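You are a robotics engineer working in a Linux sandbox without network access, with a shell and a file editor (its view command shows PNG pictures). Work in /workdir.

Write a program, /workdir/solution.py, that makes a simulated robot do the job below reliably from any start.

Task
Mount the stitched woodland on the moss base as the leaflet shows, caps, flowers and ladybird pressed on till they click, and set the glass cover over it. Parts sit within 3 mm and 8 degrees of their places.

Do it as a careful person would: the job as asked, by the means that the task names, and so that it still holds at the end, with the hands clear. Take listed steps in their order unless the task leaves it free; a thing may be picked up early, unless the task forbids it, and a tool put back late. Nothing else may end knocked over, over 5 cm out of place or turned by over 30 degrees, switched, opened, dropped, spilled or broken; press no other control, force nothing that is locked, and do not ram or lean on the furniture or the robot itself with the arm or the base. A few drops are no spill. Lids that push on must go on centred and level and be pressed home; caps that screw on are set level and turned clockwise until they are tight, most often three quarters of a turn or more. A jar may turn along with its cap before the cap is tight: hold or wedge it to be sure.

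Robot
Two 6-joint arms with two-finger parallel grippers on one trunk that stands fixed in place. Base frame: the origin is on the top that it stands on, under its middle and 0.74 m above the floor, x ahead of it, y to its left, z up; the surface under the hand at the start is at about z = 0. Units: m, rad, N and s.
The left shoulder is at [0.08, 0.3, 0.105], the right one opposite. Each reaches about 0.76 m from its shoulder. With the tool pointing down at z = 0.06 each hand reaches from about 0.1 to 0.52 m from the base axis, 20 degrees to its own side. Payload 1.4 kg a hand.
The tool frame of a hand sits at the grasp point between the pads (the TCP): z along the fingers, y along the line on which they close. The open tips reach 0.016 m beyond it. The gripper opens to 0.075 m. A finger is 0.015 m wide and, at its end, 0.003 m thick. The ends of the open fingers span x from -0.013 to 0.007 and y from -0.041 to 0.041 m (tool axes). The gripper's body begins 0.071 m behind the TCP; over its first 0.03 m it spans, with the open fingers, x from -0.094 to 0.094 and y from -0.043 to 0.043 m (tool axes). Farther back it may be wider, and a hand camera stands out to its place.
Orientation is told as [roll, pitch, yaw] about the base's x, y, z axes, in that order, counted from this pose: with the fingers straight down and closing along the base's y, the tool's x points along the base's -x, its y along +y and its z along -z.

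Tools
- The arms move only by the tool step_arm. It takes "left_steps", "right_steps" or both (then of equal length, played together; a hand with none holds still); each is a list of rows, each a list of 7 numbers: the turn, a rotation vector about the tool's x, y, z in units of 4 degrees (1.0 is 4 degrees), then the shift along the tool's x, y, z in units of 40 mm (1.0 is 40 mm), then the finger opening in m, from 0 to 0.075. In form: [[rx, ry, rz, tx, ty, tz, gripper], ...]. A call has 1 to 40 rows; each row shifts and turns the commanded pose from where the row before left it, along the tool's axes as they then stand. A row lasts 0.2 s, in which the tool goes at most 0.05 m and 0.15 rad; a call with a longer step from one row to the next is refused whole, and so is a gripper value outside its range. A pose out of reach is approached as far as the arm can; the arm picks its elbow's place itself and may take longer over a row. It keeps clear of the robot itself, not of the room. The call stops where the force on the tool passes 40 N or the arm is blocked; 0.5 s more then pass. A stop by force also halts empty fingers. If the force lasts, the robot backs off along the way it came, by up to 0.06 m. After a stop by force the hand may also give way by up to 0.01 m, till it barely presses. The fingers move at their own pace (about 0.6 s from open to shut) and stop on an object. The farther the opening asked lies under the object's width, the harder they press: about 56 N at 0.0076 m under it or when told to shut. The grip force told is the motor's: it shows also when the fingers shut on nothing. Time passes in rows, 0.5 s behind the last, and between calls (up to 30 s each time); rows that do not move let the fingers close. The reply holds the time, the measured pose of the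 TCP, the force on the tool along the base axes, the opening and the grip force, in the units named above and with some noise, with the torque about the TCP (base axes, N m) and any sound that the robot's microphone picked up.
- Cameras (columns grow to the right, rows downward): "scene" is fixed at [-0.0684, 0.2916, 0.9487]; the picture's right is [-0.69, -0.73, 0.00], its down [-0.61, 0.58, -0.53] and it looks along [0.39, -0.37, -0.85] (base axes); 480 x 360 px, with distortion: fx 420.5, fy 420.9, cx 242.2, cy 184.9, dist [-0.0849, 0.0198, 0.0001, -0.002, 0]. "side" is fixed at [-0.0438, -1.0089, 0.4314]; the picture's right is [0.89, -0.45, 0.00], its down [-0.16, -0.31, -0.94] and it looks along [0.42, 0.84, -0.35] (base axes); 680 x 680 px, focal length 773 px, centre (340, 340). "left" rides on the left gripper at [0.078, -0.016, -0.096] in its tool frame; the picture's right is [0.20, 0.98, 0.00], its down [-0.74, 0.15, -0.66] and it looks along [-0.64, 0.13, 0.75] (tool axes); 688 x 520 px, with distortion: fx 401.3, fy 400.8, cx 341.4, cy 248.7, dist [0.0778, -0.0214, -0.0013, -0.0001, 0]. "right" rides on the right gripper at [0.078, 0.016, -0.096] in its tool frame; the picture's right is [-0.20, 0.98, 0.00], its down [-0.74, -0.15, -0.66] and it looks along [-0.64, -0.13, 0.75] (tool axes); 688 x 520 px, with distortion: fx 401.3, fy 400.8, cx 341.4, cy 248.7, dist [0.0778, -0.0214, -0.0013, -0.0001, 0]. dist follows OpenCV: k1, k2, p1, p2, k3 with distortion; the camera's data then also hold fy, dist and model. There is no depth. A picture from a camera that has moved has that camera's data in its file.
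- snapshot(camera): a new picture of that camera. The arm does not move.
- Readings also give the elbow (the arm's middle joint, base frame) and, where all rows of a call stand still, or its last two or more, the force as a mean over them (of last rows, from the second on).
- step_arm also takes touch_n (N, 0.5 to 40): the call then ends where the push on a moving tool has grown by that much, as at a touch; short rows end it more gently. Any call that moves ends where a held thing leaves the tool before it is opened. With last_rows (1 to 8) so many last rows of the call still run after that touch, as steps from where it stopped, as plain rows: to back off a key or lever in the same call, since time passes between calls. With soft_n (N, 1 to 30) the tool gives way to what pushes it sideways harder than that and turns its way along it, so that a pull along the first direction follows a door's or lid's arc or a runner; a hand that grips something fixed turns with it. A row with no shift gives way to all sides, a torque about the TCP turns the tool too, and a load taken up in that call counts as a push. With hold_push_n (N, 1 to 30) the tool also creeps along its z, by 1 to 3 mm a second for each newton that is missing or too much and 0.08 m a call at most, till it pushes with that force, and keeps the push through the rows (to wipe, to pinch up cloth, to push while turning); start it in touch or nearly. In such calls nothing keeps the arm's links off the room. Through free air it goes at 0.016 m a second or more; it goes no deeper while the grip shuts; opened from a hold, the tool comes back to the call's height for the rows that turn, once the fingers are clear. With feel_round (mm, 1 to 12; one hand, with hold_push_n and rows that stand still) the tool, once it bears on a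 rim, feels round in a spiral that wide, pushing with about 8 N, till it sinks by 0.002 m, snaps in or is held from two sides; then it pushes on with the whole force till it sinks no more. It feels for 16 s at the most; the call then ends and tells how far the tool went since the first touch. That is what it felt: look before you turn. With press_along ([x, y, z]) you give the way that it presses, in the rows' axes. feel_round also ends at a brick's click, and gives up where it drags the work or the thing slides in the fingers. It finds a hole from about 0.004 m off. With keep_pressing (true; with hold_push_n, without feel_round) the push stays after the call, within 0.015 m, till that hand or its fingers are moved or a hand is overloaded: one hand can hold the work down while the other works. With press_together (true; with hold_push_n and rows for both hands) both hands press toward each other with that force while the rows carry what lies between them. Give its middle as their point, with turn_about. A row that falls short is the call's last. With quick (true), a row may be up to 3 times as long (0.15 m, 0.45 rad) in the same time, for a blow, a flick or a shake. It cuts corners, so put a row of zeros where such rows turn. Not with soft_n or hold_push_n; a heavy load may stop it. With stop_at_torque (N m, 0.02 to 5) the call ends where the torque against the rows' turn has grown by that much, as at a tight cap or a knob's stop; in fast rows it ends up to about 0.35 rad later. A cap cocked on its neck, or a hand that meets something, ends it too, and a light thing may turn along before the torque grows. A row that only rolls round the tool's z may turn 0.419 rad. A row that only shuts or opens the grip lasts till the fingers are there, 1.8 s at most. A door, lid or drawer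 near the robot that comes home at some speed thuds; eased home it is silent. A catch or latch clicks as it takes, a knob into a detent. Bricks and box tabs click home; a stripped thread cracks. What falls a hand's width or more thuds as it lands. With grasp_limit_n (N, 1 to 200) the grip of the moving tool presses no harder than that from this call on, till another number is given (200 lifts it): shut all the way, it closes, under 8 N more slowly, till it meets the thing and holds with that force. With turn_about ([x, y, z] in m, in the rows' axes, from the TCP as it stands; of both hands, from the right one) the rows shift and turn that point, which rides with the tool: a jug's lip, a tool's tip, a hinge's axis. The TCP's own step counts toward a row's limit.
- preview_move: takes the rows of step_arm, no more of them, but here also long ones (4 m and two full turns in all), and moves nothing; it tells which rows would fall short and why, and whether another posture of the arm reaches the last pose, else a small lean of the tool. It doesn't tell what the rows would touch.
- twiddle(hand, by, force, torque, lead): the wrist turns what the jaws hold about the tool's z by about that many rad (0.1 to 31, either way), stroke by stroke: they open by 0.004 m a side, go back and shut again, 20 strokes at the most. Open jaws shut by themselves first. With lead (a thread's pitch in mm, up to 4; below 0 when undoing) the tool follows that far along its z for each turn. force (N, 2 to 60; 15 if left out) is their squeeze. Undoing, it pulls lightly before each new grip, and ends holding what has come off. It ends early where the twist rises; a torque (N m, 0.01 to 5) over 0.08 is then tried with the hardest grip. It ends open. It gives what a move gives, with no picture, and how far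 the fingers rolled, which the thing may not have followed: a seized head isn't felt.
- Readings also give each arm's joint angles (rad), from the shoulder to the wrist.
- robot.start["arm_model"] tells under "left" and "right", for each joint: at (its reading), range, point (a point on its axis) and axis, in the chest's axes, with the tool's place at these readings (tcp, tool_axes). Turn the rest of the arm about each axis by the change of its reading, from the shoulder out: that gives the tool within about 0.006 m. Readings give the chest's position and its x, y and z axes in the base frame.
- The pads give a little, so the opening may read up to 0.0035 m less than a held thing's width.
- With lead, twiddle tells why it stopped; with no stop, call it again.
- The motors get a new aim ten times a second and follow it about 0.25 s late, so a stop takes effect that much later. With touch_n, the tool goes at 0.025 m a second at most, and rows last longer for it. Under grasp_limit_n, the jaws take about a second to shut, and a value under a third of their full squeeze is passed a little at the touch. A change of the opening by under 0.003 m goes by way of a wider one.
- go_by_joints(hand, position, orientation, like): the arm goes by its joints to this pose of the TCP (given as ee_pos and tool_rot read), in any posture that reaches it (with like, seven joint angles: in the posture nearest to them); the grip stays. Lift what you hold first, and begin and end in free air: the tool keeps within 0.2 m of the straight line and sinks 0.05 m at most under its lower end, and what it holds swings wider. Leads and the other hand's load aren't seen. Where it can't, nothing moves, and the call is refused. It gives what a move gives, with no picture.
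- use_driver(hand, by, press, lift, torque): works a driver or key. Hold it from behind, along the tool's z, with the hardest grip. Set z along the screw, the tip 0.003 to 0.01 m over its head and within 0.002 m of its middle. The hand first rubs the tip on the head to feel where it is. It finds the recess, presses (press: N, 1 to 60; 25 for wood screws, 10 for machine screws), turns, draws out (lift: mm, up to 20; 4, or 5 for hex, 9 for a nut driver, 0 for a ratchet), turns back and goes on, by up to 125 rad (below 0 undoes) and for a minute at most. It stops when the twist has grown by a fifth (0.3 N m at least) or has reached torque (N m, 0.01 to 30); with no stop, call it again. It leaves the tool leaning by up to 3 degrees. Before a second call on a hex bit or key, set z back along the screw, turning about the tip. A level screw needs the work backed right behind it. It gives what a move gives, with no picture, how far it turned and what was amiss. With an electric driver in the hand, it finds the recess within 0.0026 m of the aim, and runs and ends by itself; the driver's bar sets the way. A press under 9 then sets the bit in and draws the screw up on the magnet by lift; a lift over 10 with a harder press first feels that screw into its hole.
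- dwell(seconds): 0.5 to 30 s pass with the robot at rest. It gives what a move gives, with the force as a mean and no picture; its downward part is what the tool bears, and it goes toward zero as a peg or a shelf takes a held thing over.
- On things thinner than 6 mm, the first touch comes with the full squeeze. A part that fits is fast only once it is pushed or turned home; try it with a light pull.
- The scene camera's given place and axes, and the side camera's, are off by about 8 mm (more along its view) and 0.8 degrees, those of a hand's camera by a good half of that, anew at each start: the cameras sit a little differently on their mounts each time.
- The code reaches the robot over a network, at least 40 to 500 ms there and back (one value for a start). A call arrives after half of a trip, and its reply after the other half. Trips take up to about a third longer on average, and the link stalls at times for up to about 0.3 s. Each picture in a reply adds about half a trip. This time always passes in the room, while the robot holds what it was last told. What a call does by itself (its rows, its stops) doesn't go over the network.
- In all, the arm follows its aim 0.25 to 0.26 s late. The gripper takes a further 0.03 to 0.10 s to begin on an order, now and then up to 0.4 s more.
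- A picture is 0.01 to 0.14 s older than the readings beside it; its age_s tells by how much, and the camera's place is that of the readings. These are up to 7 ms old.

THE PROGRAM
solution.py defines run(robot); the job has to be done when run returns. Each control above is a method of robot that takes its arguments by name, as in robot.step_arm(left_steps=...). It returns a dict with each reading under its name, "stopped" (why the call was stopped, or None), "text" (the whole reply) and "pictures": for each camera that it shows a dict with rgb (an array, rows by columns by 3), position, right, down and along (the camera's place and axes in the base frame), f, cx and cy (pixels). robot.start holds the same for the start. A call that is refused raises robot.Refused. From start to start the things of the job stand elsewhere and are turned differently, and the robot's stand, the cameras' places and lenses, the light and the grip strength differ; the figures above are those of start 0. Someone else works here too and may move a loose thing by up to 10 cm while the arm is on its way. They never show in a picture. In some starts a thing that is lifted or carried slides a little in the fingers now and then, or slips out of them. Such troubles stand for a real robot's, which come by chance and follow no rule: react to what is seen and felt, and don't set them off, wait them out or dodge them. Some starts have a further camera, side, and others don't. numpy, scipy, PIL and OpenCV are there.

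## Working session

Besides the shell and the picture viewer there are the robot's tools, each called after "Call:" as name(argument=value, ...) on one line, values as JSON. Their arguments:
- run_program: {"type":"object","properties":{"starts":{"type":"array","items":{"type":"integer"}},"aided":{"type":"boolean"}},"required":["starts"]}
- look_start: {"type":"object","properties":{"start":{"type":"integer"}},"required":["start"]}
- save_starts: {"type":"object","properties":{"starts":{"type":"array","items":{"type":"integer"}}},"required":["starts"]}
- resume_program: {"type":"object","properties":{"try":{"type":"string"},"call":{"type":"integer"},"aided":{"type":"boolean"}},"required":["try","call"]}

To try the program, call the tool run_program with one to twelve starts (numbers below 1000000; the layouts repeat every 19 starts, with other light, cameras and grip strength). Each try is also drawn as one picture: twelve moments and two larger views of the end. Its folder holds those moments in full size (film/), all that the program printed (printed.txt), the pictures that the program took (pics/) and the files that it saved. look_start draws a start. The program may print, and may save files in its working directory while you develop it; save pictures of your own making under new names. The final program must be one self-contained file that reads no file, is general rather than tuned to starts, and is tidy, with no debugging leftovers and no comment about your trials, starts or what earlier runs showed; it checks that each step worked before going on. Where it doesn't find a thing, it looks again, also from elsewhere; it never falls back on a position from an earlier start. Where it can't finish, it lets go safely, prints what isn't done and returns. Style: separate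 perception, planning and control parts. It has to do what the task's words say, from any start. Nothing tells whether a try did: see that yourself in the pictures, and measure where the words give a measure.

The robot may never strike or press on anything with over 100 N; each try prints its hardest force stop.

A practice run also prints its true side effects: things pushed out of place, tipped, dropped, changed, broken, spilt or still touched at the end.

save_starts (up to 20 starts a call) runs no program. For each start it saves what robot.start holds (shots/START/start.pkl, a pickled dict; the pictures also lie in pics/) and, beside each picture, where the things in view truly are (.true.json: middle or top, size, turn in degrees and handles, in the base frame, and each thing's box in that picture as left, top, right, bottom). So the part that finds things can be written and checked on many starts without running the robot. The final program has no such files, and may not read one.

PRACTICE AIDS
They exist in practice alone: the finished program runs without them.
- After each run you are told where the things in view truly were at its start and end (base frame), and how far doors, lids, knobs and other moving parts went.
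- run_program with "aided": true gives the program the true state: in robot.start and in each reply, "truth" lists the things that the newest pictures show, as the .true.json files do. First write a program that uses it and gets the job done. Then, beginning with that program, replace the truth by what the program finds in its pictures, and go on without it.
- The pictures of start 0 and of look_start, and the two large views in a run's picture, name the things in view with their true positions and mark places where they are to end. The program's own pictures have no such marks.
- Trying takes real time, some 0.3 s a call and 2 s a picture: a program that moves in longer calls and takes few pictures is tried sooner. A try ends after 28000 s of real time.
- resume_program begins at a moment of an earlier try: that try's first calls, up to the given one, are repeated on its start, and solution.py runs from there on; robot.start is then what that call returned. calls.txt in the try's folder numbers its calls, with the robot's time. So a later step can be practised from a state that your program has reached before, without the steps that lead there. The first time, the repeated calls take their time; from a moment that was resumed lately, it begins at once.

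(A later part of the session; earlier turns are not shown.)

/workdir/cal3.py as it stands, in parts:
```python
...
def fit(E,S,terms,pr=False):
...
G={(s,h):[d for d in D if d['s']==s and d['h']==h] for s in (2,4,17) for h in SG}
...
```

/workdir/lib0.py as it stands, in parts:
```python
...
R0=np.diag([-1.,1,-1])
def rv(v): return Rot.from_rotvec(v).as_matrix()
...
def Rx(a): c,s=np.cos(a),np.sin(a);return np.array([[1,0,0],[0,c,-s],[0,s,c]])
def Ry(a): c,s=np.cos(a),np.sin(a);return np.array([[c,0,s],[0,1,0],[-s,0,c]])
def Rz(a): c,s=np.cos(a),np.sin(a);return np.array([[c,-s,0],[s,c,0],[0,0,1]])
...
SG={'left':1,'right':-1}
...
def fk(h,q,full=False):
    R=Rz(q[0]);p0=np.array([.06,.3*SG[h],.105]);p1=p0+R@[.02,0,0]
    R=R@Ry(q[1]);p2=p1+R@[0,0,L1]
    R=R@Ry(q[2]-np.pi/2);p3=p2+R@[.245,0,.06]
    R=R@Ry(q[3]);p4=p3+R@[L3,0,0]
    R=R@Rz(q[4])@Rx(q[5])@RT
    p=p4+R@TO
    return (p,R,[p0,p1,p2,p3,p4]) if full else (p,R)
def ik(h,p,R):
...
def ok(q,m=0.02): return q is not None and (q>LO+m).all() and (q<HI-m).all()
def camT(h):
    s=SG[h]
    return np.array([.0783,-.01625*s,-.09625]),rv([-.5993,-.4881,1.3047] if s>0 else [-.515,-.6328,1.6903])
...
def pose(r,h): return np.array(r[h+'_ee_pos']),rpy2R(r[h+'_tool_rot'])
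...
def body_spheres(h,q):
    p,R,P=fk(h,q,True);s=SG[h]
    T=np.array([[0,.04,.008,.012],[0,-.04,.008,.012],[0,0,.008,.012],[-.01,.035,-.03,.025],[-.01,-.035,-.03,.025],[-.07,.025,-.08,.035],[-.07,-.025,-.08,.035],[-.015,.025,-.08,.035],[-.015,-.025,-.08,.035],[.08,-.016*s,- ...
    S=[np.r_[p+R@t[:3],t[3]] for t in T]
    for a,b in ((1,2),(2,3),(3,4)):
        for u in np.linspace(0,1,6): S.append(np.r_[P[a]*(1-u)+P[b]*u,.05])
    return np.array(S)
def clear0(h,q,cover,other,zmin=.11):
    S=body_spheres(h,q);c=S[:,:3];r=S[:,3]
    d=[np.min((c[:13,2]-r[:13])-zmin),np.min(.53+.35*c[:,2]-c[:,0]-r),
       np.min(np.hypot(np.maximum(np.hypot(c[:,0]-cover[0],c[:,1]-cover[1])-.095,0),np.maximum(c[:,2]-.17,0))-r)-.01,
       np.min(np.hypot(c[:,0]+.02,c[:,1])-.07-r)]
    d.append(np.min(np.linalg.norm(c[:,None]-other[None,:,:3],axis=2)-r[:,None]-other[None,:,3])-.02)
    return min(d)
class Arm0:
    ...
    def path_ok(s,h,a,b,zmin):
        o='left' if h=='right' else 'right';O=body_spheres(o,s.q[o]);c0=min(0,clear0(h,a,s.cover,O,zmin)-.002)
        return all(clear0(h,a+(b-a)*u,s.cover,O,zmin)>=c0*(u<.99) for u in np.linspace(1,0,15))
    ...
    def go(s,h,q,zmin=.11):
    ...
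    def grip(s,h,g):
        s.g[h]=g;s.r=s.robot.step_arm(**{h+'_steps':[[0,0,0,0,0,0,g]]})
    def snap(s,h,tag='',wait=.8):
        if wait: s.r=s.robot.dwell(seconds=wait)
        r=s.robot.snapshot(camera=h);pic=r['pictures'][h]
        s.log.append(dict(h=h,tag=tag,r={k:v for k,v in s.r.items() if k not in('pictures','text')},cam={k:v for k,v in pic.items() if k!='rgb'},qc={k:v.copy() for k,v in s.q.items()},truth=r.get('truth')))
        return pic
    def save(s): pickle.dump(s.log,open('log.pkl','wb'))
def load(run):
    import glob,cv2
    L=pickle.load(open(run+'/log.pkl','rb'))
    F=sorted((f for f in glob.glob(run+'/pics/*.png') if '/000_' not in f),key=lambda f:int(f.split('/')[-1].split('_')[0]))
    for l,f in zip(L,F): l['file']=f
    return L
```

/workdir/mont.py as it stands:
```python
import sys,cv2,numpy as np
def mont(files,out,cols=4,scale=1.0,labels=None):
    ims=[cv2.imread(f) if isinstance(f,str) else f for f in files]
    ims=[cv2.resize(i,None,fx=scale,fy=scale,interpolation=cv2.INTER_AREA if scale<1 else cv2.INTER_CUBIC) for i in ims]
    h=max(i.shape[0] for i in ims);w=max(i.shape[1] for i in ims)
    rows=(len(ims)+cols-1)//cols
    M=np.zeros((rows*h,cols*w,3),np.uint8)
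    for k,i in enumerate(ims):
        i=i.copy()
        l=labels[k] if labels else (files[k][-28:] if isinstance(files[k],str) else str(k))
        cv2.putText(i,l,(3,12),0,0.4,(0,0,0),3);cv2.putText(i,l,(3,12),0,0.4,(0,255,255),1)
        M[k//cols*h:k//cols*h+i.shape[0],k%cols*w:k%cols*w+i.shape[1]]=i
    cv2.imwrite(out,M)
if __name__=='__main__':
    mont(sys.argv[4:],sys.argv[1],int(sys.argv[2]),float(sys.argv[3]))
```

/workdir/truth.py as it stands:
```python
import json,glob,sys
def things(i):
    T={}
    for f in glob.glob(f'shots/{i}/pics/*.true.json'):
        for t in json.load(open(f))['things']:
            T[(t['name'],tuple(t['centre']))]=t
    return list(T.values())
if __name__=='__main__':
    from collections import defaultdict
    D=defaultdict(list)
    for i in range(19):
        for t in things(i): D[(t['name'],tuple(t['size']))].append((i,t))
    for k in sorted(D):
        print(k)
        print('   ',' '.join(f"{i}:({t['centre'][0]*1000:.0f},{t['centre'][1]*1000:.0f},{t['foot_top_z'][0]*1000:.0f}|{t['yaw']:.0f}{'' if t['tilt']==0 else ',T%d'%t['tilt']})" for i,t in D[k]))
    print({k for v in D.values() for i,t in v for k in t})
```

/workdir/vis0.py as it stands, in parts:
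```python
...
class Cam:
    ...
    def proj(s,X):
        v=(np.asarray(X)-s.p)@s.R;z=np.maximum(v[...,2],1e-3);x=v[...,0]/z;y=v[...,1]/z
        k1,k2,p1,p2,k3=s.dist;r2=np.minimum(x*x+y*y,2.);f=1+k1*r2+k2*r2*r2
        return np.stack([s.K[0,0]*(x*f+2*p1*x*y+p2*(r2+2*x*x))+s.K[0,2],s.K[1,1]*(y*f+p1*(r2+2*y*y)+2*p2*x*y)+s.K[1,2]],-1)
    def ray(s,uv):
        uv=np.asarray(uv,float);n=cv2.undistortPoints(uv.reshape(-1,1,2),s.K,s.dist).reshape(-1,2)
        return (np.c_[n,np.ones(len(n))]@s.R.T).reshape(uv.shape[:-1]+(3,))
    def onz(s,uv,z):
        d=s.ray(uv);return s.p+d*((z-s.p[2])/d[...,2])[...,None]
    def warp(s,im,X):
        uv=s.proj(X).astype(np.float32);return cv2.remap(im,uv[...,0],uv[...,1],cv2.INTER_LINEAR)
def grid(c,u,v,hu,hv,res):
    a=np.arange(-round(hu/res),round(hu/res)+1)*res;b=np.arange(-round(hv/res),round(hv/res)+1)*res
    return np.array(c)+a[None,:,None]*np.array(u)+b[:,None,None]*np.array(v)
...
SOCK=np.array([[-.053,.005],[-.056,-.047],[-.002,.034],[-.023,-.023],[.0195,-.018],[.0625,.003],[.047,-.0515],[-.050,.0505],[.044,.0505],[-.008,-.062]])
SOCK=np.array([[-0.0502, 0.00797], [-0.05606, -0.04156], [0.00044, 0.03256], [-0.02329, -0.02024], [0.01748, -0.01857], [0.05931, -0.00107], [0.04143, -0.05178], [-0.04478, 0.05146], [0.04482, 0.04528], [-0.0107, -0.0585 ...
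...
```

```bash
cd /workdir
cat > solution.py <<'E'
import sys,os,time
sys.path.insert(0,'/workdir')
from lib0 import *
def run(robot):
    t0=time.time()
    T={t['name']:t for t in robot.start['truth']}
    A=Arm0(robot,T['glass cover']['centre'])
    park=np.array([0,-.5,.9,1.3,0,0])
    for h in SG:
        q=park.copy();q[0]=A.q[h][0];A.go(h,q)
    A.grip('right',0)
    def aim(h,cam,tgt,zmin=.11):
        c,Rc=camT(h);cam=np.array(cam,float);d=np.array(tgt)-cam;d/=np.linalg.norm(d)
        u=np.cross(d,[0.3,0.2,1.]);u/=np.linalg.norm(u);v=np.cross(d,u);best=[]
        for a in np.radians(np.arange(0,360,5)):
            x=np.cos(a)*u+np.sin(a)*v
            R=np.c_[x,np.cross(d,x),d]@Rx(-.3)@Rc.T;q=ik(h,cam-R@c,R)
            if ok(q,.06) and A.path_ok(h,q,q,zmin): best.append((abs(q-A.q[h]).sum(),list(q)))
        return bool(best) and A.go(h,min(best)[1],zmin)
    for R,g in ((R0,.075),(Rz(-np.pi/2)@R0,.075),(Rz(np.pi/2*.9)@R0,.075),(Rz(np.pi/2*.9)@R0,.02),(R0,.02)):
        W=np.array([.36,.2,.31]);p=W+R@TO
        print(A.go('left',ik('left',p,R)),end=' ');A.grip('left',g);A.grip('left',g)
        print(aim('right',[.33,-.1,.22],[.33,.2,.22]));A.snap('right','gripper')
    A.go('right',park)
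    A.grip('left',0)
    for t in robot.start['truth']+[dict(name='x',centre=[.33,.36,.025])]:
        c=np.array(t['centre'])
        if t['name'] in('moss base','glass cover'): continue
        h='left' if c[1]>0 else 'right';n=0
        if h=='right': A.go('left',park)
        a0=np.arctan2(c[1]-.3*SG[h],c[0]-.06)
        for az,el,d in ((0,.6,.2),(1.2,.7,.2),(-1.2,.7,.2),(0,.8,.22),(1.2,1.1,.22),(-1.2,1.1,.22),(0,1.2,.24),(0,1.55,.24),(3,1.2,.25)):
            v=np.array([np.cos(a0+az)*np.cos(el),np.sin(a0+az)*np.cos(el),-np.sin(el)])
            if n<3 and aim(h,c-v*d,c,.095): A.snap(h,t['name']);A.log[-1]['t']=t;n+=1
        print(t['name'],n,end=';')
    A.save();print(time.time()-t0)
E
```

```text
(no output)
```

Call:
run_program(starts=[4], aided=true)

```text
start 4: the program ran to its end; ended at 190 s after 156 calls; force stops 0; side effects: none; picture: runs/005_start4/film.png
truly, at the start (base frame, m): moss base middle [0.3, -0.02, 0.017], turned -82.0 degrees; stitched snail middle [0.155, 0.395, 0.018], turned 149.0 degrees; stitched acorn middle [0.168, 0.171, 0.021], turned -113.0 degrees; stitched acorn middle [0.251, 0.29, 0.027], turned -90.0 degrees; tall fern middle [0.129, 0.088, 0.005], turned 174.0 degrees; short fern middle [0.504, 0.312, 0.005], turned 86.0 degrees; short toadstool stalk middle [0.257, 0.441, 0.023], turned -68.0 degrees; medium toadstool stalk middle [0.508, 0.394, 0.033], turned -56.0 degrees; tall toadstool stalk middle [0.421, 0.29, 0.05], turned -90.0 degrees; short flower stem middle [0.162, 0.224, 0.027], turned -6.0 degrees; tall flower stem middle [0.421, 0.22, 0.046], turned -90.0 degrees; glass cover middle [0.336, -0.442, 0.091], turned 87.0 degrees; toadstool cap middle [0.468, -0.178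, 0.009], turned -78.0 degrees; toadstool cap middle [0.298, -0.202, 0.01], turned -162.0 degrees; toadstool cap middle [0.09, -0.112, 0.014], turned 112.0 degrees; flower head middle [0.106, 0.043, 0.01], turned -8.0 degrees
truly, at the end (base frame, m): moss base middle [0.3, -0.02, 0.017], turned -82.0 degrees; stitched snail middle [0.155, 0.395, 0.018], turned 149.0 degrees; stitched acorn middle [0.168, 0.171, 0.021], turned -113.0 degrees; stitched acorn middle [0.251, 0.29, 0.027], turned -90.0 degrees; tall fern middle [0.129, 0.088, 0.005], turned 174.0 degrees; short fern middle [0.504, 0.312, 0.005], turned 86.0 degrees; short toadstool stalk middle [0.257, 0.441, 0.023], turned -68.0 degrees; medium toadstool stalk middle [0.508, 0.394, 0.033], turned -56.0 degrees; tall toadstool stalk middle [0.421, 0.29, 0.05], turned -90.0 degrees; short flower stem middle [0.162, 0.224, 0.027], turned -6.0 degrees; tall flower stem middle [0.421, 0.22, 0.046], turned -90.0 degrees; glass cover middle [0.336, -0.442, 0.091], turned 87.0 degrees; toadstool cap middle [0.468, -0.178, 0.009], turned -78.0 degrees; toadstool cap middle [0.298, -0.202, 0.01], turned -162.0 degrees; toadstool cap middle [0.09, -0.112, 0.014], turned 112.0 degrees; flower head middle [0.106, 0.043, 0.01], turned -8.0 degrees
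True True
True True
False True
False True
True True
stitched snail 2;refused it found no way there; nothing moved
stitched acorn 3;stitched acorn 3;tall fern 3;short fern 1;short toadstool stalk 3;medium toadstool stalk 3;tall toadstool stalk 3;refused it found no way there; nothing moved
short flower stem 1;tall flower stem 3;toadstool cap 2;toadstool cap 2;toadstool cap 3;refused it found no way there; nothing moved
flower head 2;x 3;190.60381245613098
```

```bash
cd /workdir; cat > calm.py <<'E'
from vis0 import *
def tau(h,q):
    p,R,P=fk(h,q,True);a=Rz(q[0]);ax=[np.array([0,0,1.]),a[:,1],a[:,1],a[:,1],(a@Ry(q[1]+q[2]+q[3]-np.pi/2))[:,2],R[:,2]]
    ms=[(1,1.4,(P[1]+P[2])/2),(2,1.0,(P[2]+P[3])/2),(3,.47,P[4]*.75+P[3]*.25+ax[4]*.05),(4,.4,P[4]),(5,.7,P[4]+R@[.01,0,.075])]
    return np.array([sum(ax[j]@np.cross(x-P[min(j,4)],[0,0,-9.81*m]) for k,m,x in ms if k>=j) for j in range(6)])
def true_tool(h,q0,P):
    q=q0+P['off'];q[1:5]+=P['sag']*tau(h,q0)[1:5];p,R=fk(h,q);return p+P['bt'],R
def true_cam(l,P):
    h=l['h'];c,Rc=camT(h);cam=Cam(l['cam']);R=cam.R@Rc.T;p,R=true_tool(h,ik(h,cam.p-R@c,R),P)
    return Cam(l['cam'],p+R@(c+P['cam'][:3]),R@rv(P['cam'][3:])@Rc)
E
python3 - <<'E'
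from cal3 import *
from calm import *
from mont import mont
PP={k:fit(E,SOCK,['off','cam','bt','sag'])[1] for k,E in G.items()};pickle.dump(PP,open('PP.pkl','wb'))
L=load('runs/005_start4');O=[]
for k,ax in ((0,0),(1,1),(4,0)):
    l=L[k];cam=true_cam(l,PP[4,'right']);p,R=true_tool('left',ik('left',*pose(l['r'],'left')),PP[4,'left'])
    off=R[:,1]*-l['r']['left_width']/2 if ax==0 else 0
    W=cam.warp(cv2.imread(l['file']),grid(p+off-R[:,2]*.1,R[:,ax],R[:,2],.12,.13,.0004));W=(255*(W/255.)**.55).astype(np.uint8)
    print(R.T@(cam.p-p))
    for i in range(-12,13,2): cv2.line(W,(300+i*25,0),(300+i*25,650),(0,0,255) if i==0 else (200,200,0),1)
    for i in range(-22,3,2): cv2.line(W,(0,575+i*25),(600,575+i*25),(0,0,255) if i==0 else (200,200,0),1)
    O.append(W)
mont(O,'v/a.png',3)
E
```

```text
[-0.0038 -0.2964 -0.0707]
[-0.3404 -0.0447 -0.0707]
[-0.0052 -0.297  -0.0709]
```

View /workdir/v/a.png

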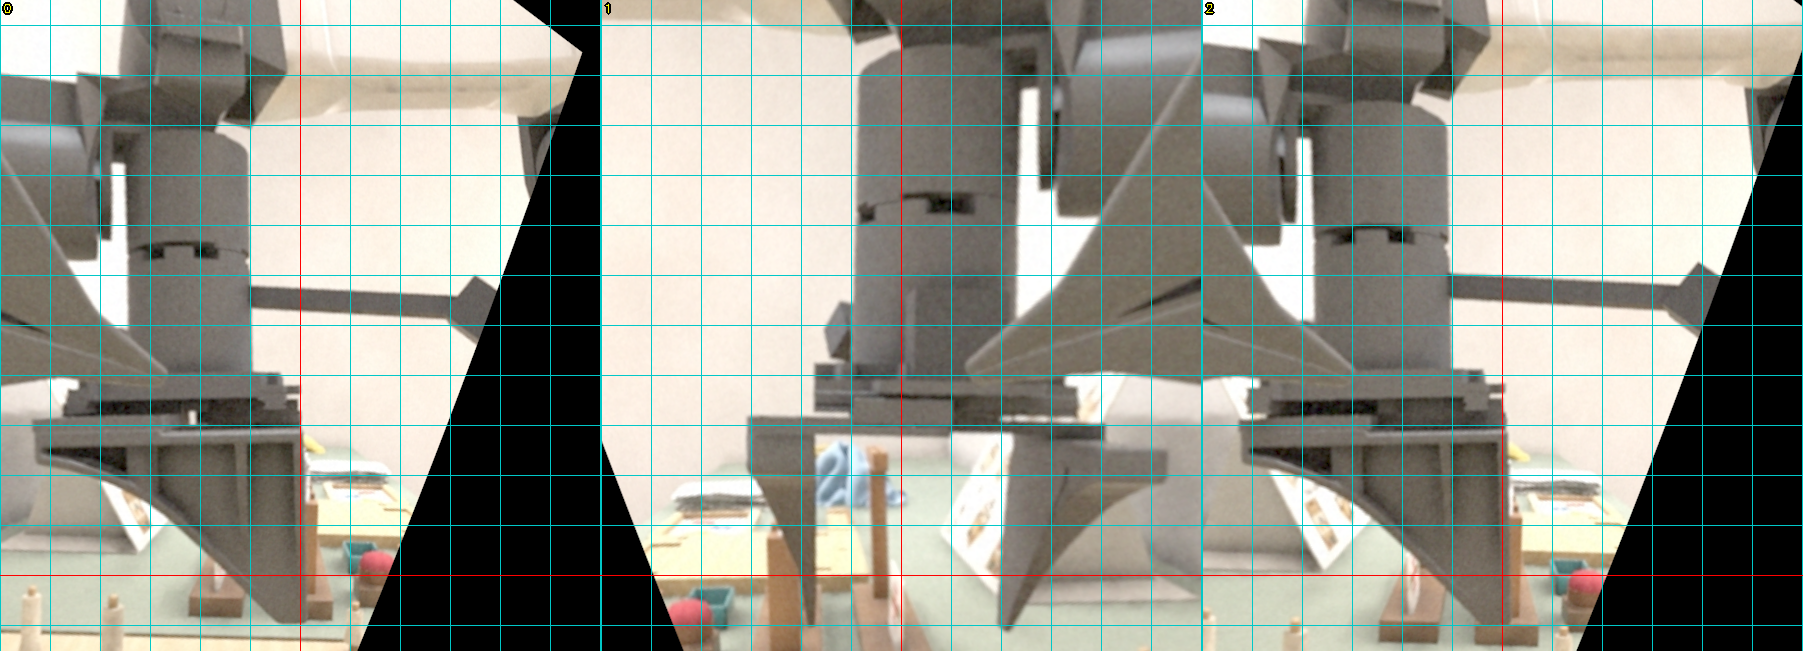

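```bash
cd /workdir; cat > close.py <<'E'
from calm import *
from mont import mont
PP=pickle.load(open('PP.pkl','rb'))
L=load('runs/005_start4');O=[];N=[]
for k,l in enumerate(L):
    if 't' not in l: continue
    cam=true_cam(l,PP[4,l['h']]);c=np.array(l['t']['centre']);d=c-cam.p;d/=np.linalg.norm(d);u=np.cross(d,[0,0,1]);u/=np.linalg.norm(u);v=np.cross(d,u)
    hs=.03 if max(l['t'].get('size',[.06]))<.055 else .055
    W=cam.warp(cv2.imread(l['file']),grid(c,u,v,hs,hs,hs/120));cv2.drawMarker(W,(120,120),(255,0,255),0,8)
    O.append(W);N.append(f"{k} el{np.degrees(np.arcsin(-d[2])):.0f} w{hs*2000:.0f}")
mont(O,'v/a.png',8,1,N)
E
python3 close.py
```

```text
(no output)
```

View /workdir/v/a.png

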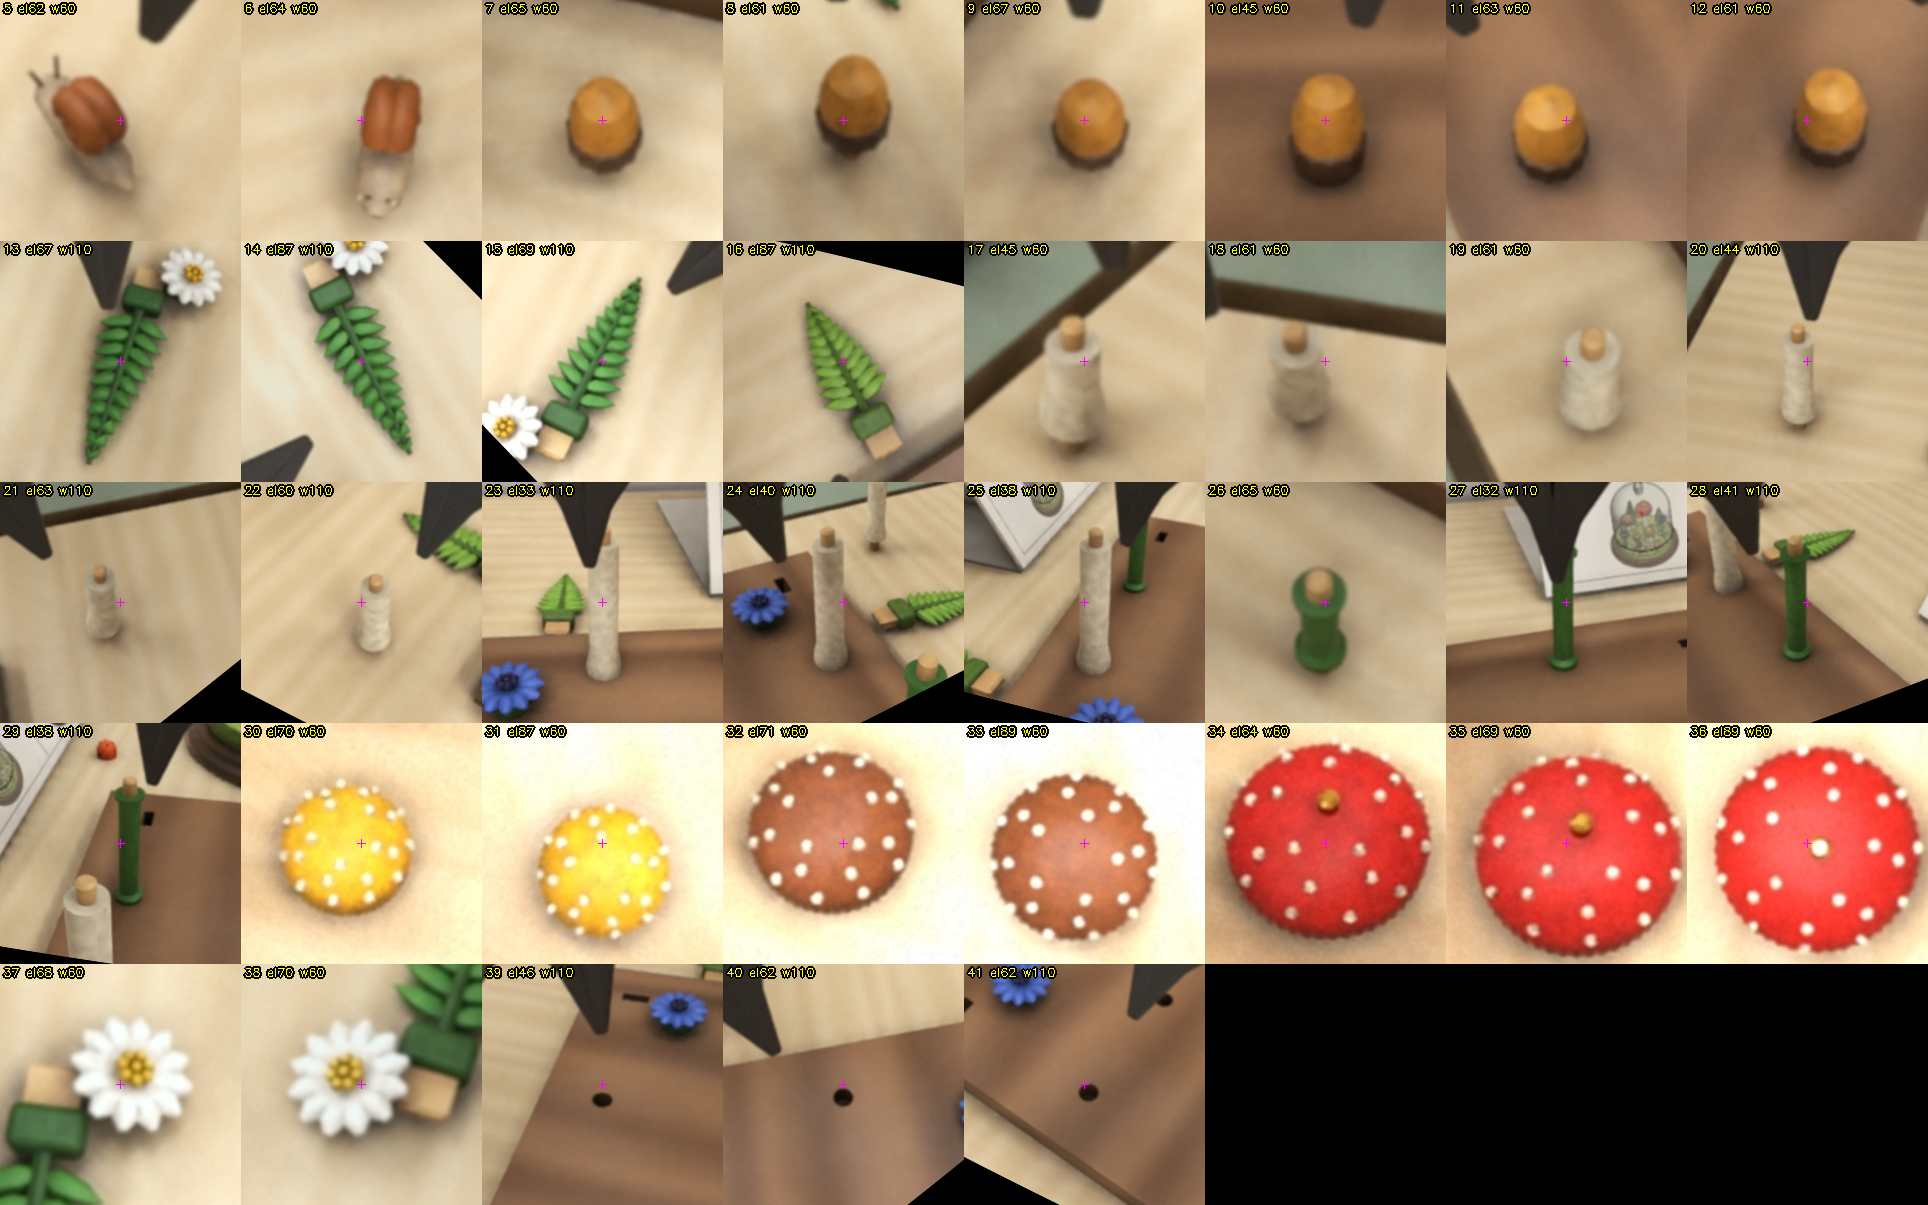

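```bash
cd /workdir; cat > surv.py <<'E'
from vis0 import *
L=load('runs/004_start4')
def mask(h):
    l=[l for l in L if l['h']==h and l['tag']=='grip'][3];im=cv2.imread(l['file']).max(2)
    return cv2.dilate((im<105).astype(np.uint8),np.ones((21,21)))==0,l['cam']
h='left';M,cd=mask(h);M[:10]=M[-10:]=0;M[:,:10]=M[:,-10:]=0
rr,aa=np.meshgrid(np.arange(.08,.72,.02),np.radians(np.arange(-100,101,5)))
X=np.stack([.06+rr*np.cos(aa),.3+rr*np.sin(aa),0*rr+.01],-1)
def cover(q):
    p,R=fk(h,q);c,Rc=camT(h);cam=Cam(cd,p+R@c,R@Rc);uv=cam.proj(X).round().astype(int);v=(X-cam.p)@cam.R
    i=(v[...,2]>.05)&(uv[...,0]>=0)&(uv[...,0]<688)&(uv[...,1]>=0)&(uv[...,1]<520)
    i&=M[uv[...,1].clip(0,519),uv[...,0].clip(0,687)]
    return i*np.clip((.62-np.linalg.norm(v,axis=2))/.15,0,1)
rng=np.random.default_rng(0);C=[]
while len(C)<1500:
    q=rng.uniform([0,-1.2,.5,.8,-1.1,-1.9],[0,.6,2.6,1.42,1.1,1.9]);S=body_spheres(h,q)
    if (S[:13,2]-S[:13,3]).min()<.215 or (np.hypot(S[:,0]-.06,S[:,1]-.3)+S[:,3]).max()>.44 or (S[:,0]-S[:,3]).min()<-.12: continue
    if np.hypot(S[:13,0]-.06,S[:13,1]-.3).min()<.12: continue
    c=cover(q)
    if c.sum()<150: continue
    a0=-(c*aa).sum()/c.sum();a0=np.clip(a0,-.3,.3)
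    C.append((q,a0,sum(cover(q+[a0+a,0,0,0,0,0]) for a in (-1.2,-.4,.4,1.2))))
def score(ks): t=sum(C[k][2] for k in ks);return (1-np.exp(-t*.8)).mean()
ks=[0,1,2]
for it in range(9): ks[it%3]=max(range(len(C)),key=lambda k:score(ks[:it%3]+[k]+ks[it%3+1:]))
for k in ks: print(C[k][0].round(2),round(C[k][1],2),fk(h,C[k][0])[0])
t=sum(C[k][2] for k in ks);print(score(ks));print('\n'.join(''.join(str(min(9,int(v+.5))) for v in r) for r in t.T[::2]))
E
python3 surv.py
```

```text
[ 0.    0.11  1.36  1.42 -0.61 -1.62] 0.3 [0.395  0.1685 0.276 ]
[0.   0.02 1.52 1.38 0.87 1.75] -0.3 [0.3686 0.4554 0.2928]
[ 0.    0.14  1.37  1.41 -0.84 -1.66] 0.3 [0.3956 0.1469 0.2919]
0.8354269244829994
22223333343333333343333333344333333332221
22444445544455556654355556654344444442211
22344455555466556555566556655555444433322
22333455444555676444455576444444454222222
22333444433444455443344455443333333321111
22333233333444344433344344433333222311111
22332332333444343343344343343333222121111
22232322233343433343343343333332221111111
22212112223333323333333323334332211112111
22213333232323444332332444322332333210111
12222344443333344444433344444433344333211
11133344444354444444354444444354443333221
11233333444434333444434333344434433333321
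01123333333334333333334333333333333332211
00111222211222222211222222221222222221111
00011222111111222111111122111111122111110
```

```bash
cd /workdir; python3 - <<'E'
from vis0 import *
import json
def cam(s,n='side'): return Cam(json.load(open(f'shots/{s}/pics/000_{n}.json')))
def tri(obs,dy=None):
    A=np.zeros((3,3));b=np.zeros(3);Ls=[]
    for s,uv in obs:
        c=cam(s);d=c.ray(uv);d/=np.linalg.norm(d);M=np.eye(3)-np.outer(d,d);p=c.p-[0,dy[s] if dy else 0,0];A+=M;b+=M@p;Ls.append((M,p))
    X=np.linalg.solve(A,b);return X.round(3),[round(float(np.linalg.norm(M@(X-p))),3) for M,p in Ls]
print('foot top',tri([(2,(492,422)),(3,(245,547)),(4,(172,440)),(5,(477,372)),(11,(638,280))]))
print('pole low',tri([(2,(500,392)),(4,(165,402)),(5,(482,345)),(11,(646,238))]))
print('pole top',tri([(2,(640,230)),(4,(2,115)),(5,(565,152))]))
print('head',tri([(2,(635,138)),(3,(118,565)),(5,(552,95))]))
dy={1:.59,2:.29,3:.34,4:.29,5:.34,11:.69}
print('leaf TL',tri([(2,(166,209)),(3,(324,123)),(11,(80,210))],dy))
print('leaf TR',tri([(2,(308,116)),(3,(558,208)),(11,(228,137))],dy))
print('leaf BL',tri([(3,(294,268)),(11,(195,403)),(1,(62,512))],dy))
print('leaf BR',tri([(2,(363,245)),(1,(120,380)),(4,(462,399))],dy))
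print('stand back',cam(11).onz((78,374),0)-[0,.69,0],'wall',cam(3).onz((160,125),0)-[0,.34,0],cam(11).onz((10,362),0), 'front',cam(3).onz((100,535),0))
E
```

```text
foot top (array([-0.008,  0.007,  0.036]), [0.016, 0.013, 0.015, 0.014, 0.04])
pole low (array([-0.015,  0.002,  0.11 ]), [0.02, 0.011, 0.017, 0.036])
pole top (array([-0.158,  0.019,  0.549]), [0.002, 0.004, 0.006])
head (array([-0.116,  0.008,  0.664]), [0.002, 0.003, 0.003])
leaf TL (array([ 0.72 , -0.191,  0.229]), [0.012, 0.007, 0.015])
leaf TR (array([ 0.71 , -0.621,  0.232]), [0.02, 0.02, 0.013])
leaf BL (array([ 0.55 , -0.187, -0.039]), [0.005, 0.011, 0.011])
leaf BR (array([ 0.518, -0.535,  0.009]), [0.013, 0.011, 0.009])
stand back [ 0.7266 -0.1286  0.    ] wall [0.7518 0.1964 0.    ] [0.8488 0.568  0.    ] front [-0.0615  0.2564  0.    ]
```

```bash
cd /workdir; sed -i 's/np.min(np.hypot(c\[:,0\]+.02,c\[:,1\])-.07-r)/np.min(np.hypot(c[:,0]+.3*np.maximum(c[:,2]-.08,0),c[:,1])-.05-r)/; s/.53+.35\*c/.52+.55*c/' lib0.py
cat > solution.py <<'E'
import sys,os,time
sys.path.insert(0,'/workdir')
from lib0 import *
def run(robot):
    t0=time.time()
    T={t['name']:t for t in robot.start['truth']}
    A=Arm0(robot,T['glass cover']['centre']);b=np.array(T['moss base']['centre'])+[0,0,.017]
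    park=np.array([0,-.5,.9,1.3,0,0]);rng=np.random.default_rng(int(t0*1000)%10000)
    for h in SG:
        q=park.copy();q[0]=A.q[h][0]
        if not A.go(h,q): print('nopark')
        A.snap(h,'grip',.5);A.grip(h,0)
    def aim(h,cam,tgt,zmin,roll):
        c,Rc=camT(h);cam=np.array(cam,float);d=np.array(tgt)-cam;d/=np.linalg.norm(d)
        u=np.cross(d,[0.3,0.2,1.]);u/=np.linalg.norm(u);v=np.cross(d,u);best=[]
        for a in np.radians(np.arange(0,360,15)):
            x=np.cos(a)*u+np.sin(a)*v
            R=np.c_[x,np.cross(d,x),d]@Rx(-.36)@Rc.T;q=ik(h,cam-R@c,R)
            if ok(q,.06): best.append((abs(q[5]-roll),list(q)))
        if not best: return False
        q=np.array(min(best)[1])
        return A.path_ok(h,q,q,zmin) and A.go(h,q,zmin)
    for h,s in SG.items():
        n=0
        for post,yaws in (((.11,1.36,1.42,-.7,-1.65),(-.9,-.15,.6,1.35)),((.1,1.35,1.42,0,0),(.8,0,-.7)),((.02,1.5,1.38,.85,1.7),(-1.3,-.6,.15,.9))):
            for a in yaws:
                if A.go(h,np.array([a,*post])*[s,1,1,1,s,s],.18): A.snap(h,'survey');n+=1
        a0=np.arctan2(b[1]-.3*s,b[0]-.06);m=0
        for k in range(150):
            az=a0+rng.uniform(-1.8,1.8);el=rng.uniform(.6,1.5);d=rng.uniform(.19,.36)
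            if m<8 and aim(h,b-d*np.array([np.cos(az)*np.cos(el),np.sin(az)*np.cos(el),-np.sin(el)]),b,.11,rng.uniform(-2,2)): A.snap(h,'base');m+=1
        A.go(h,park);print(n,m,end=' ')
    A.save();print(int(t0)%10000,int(time.time()-t0))
E
```

```text
(no output)
```

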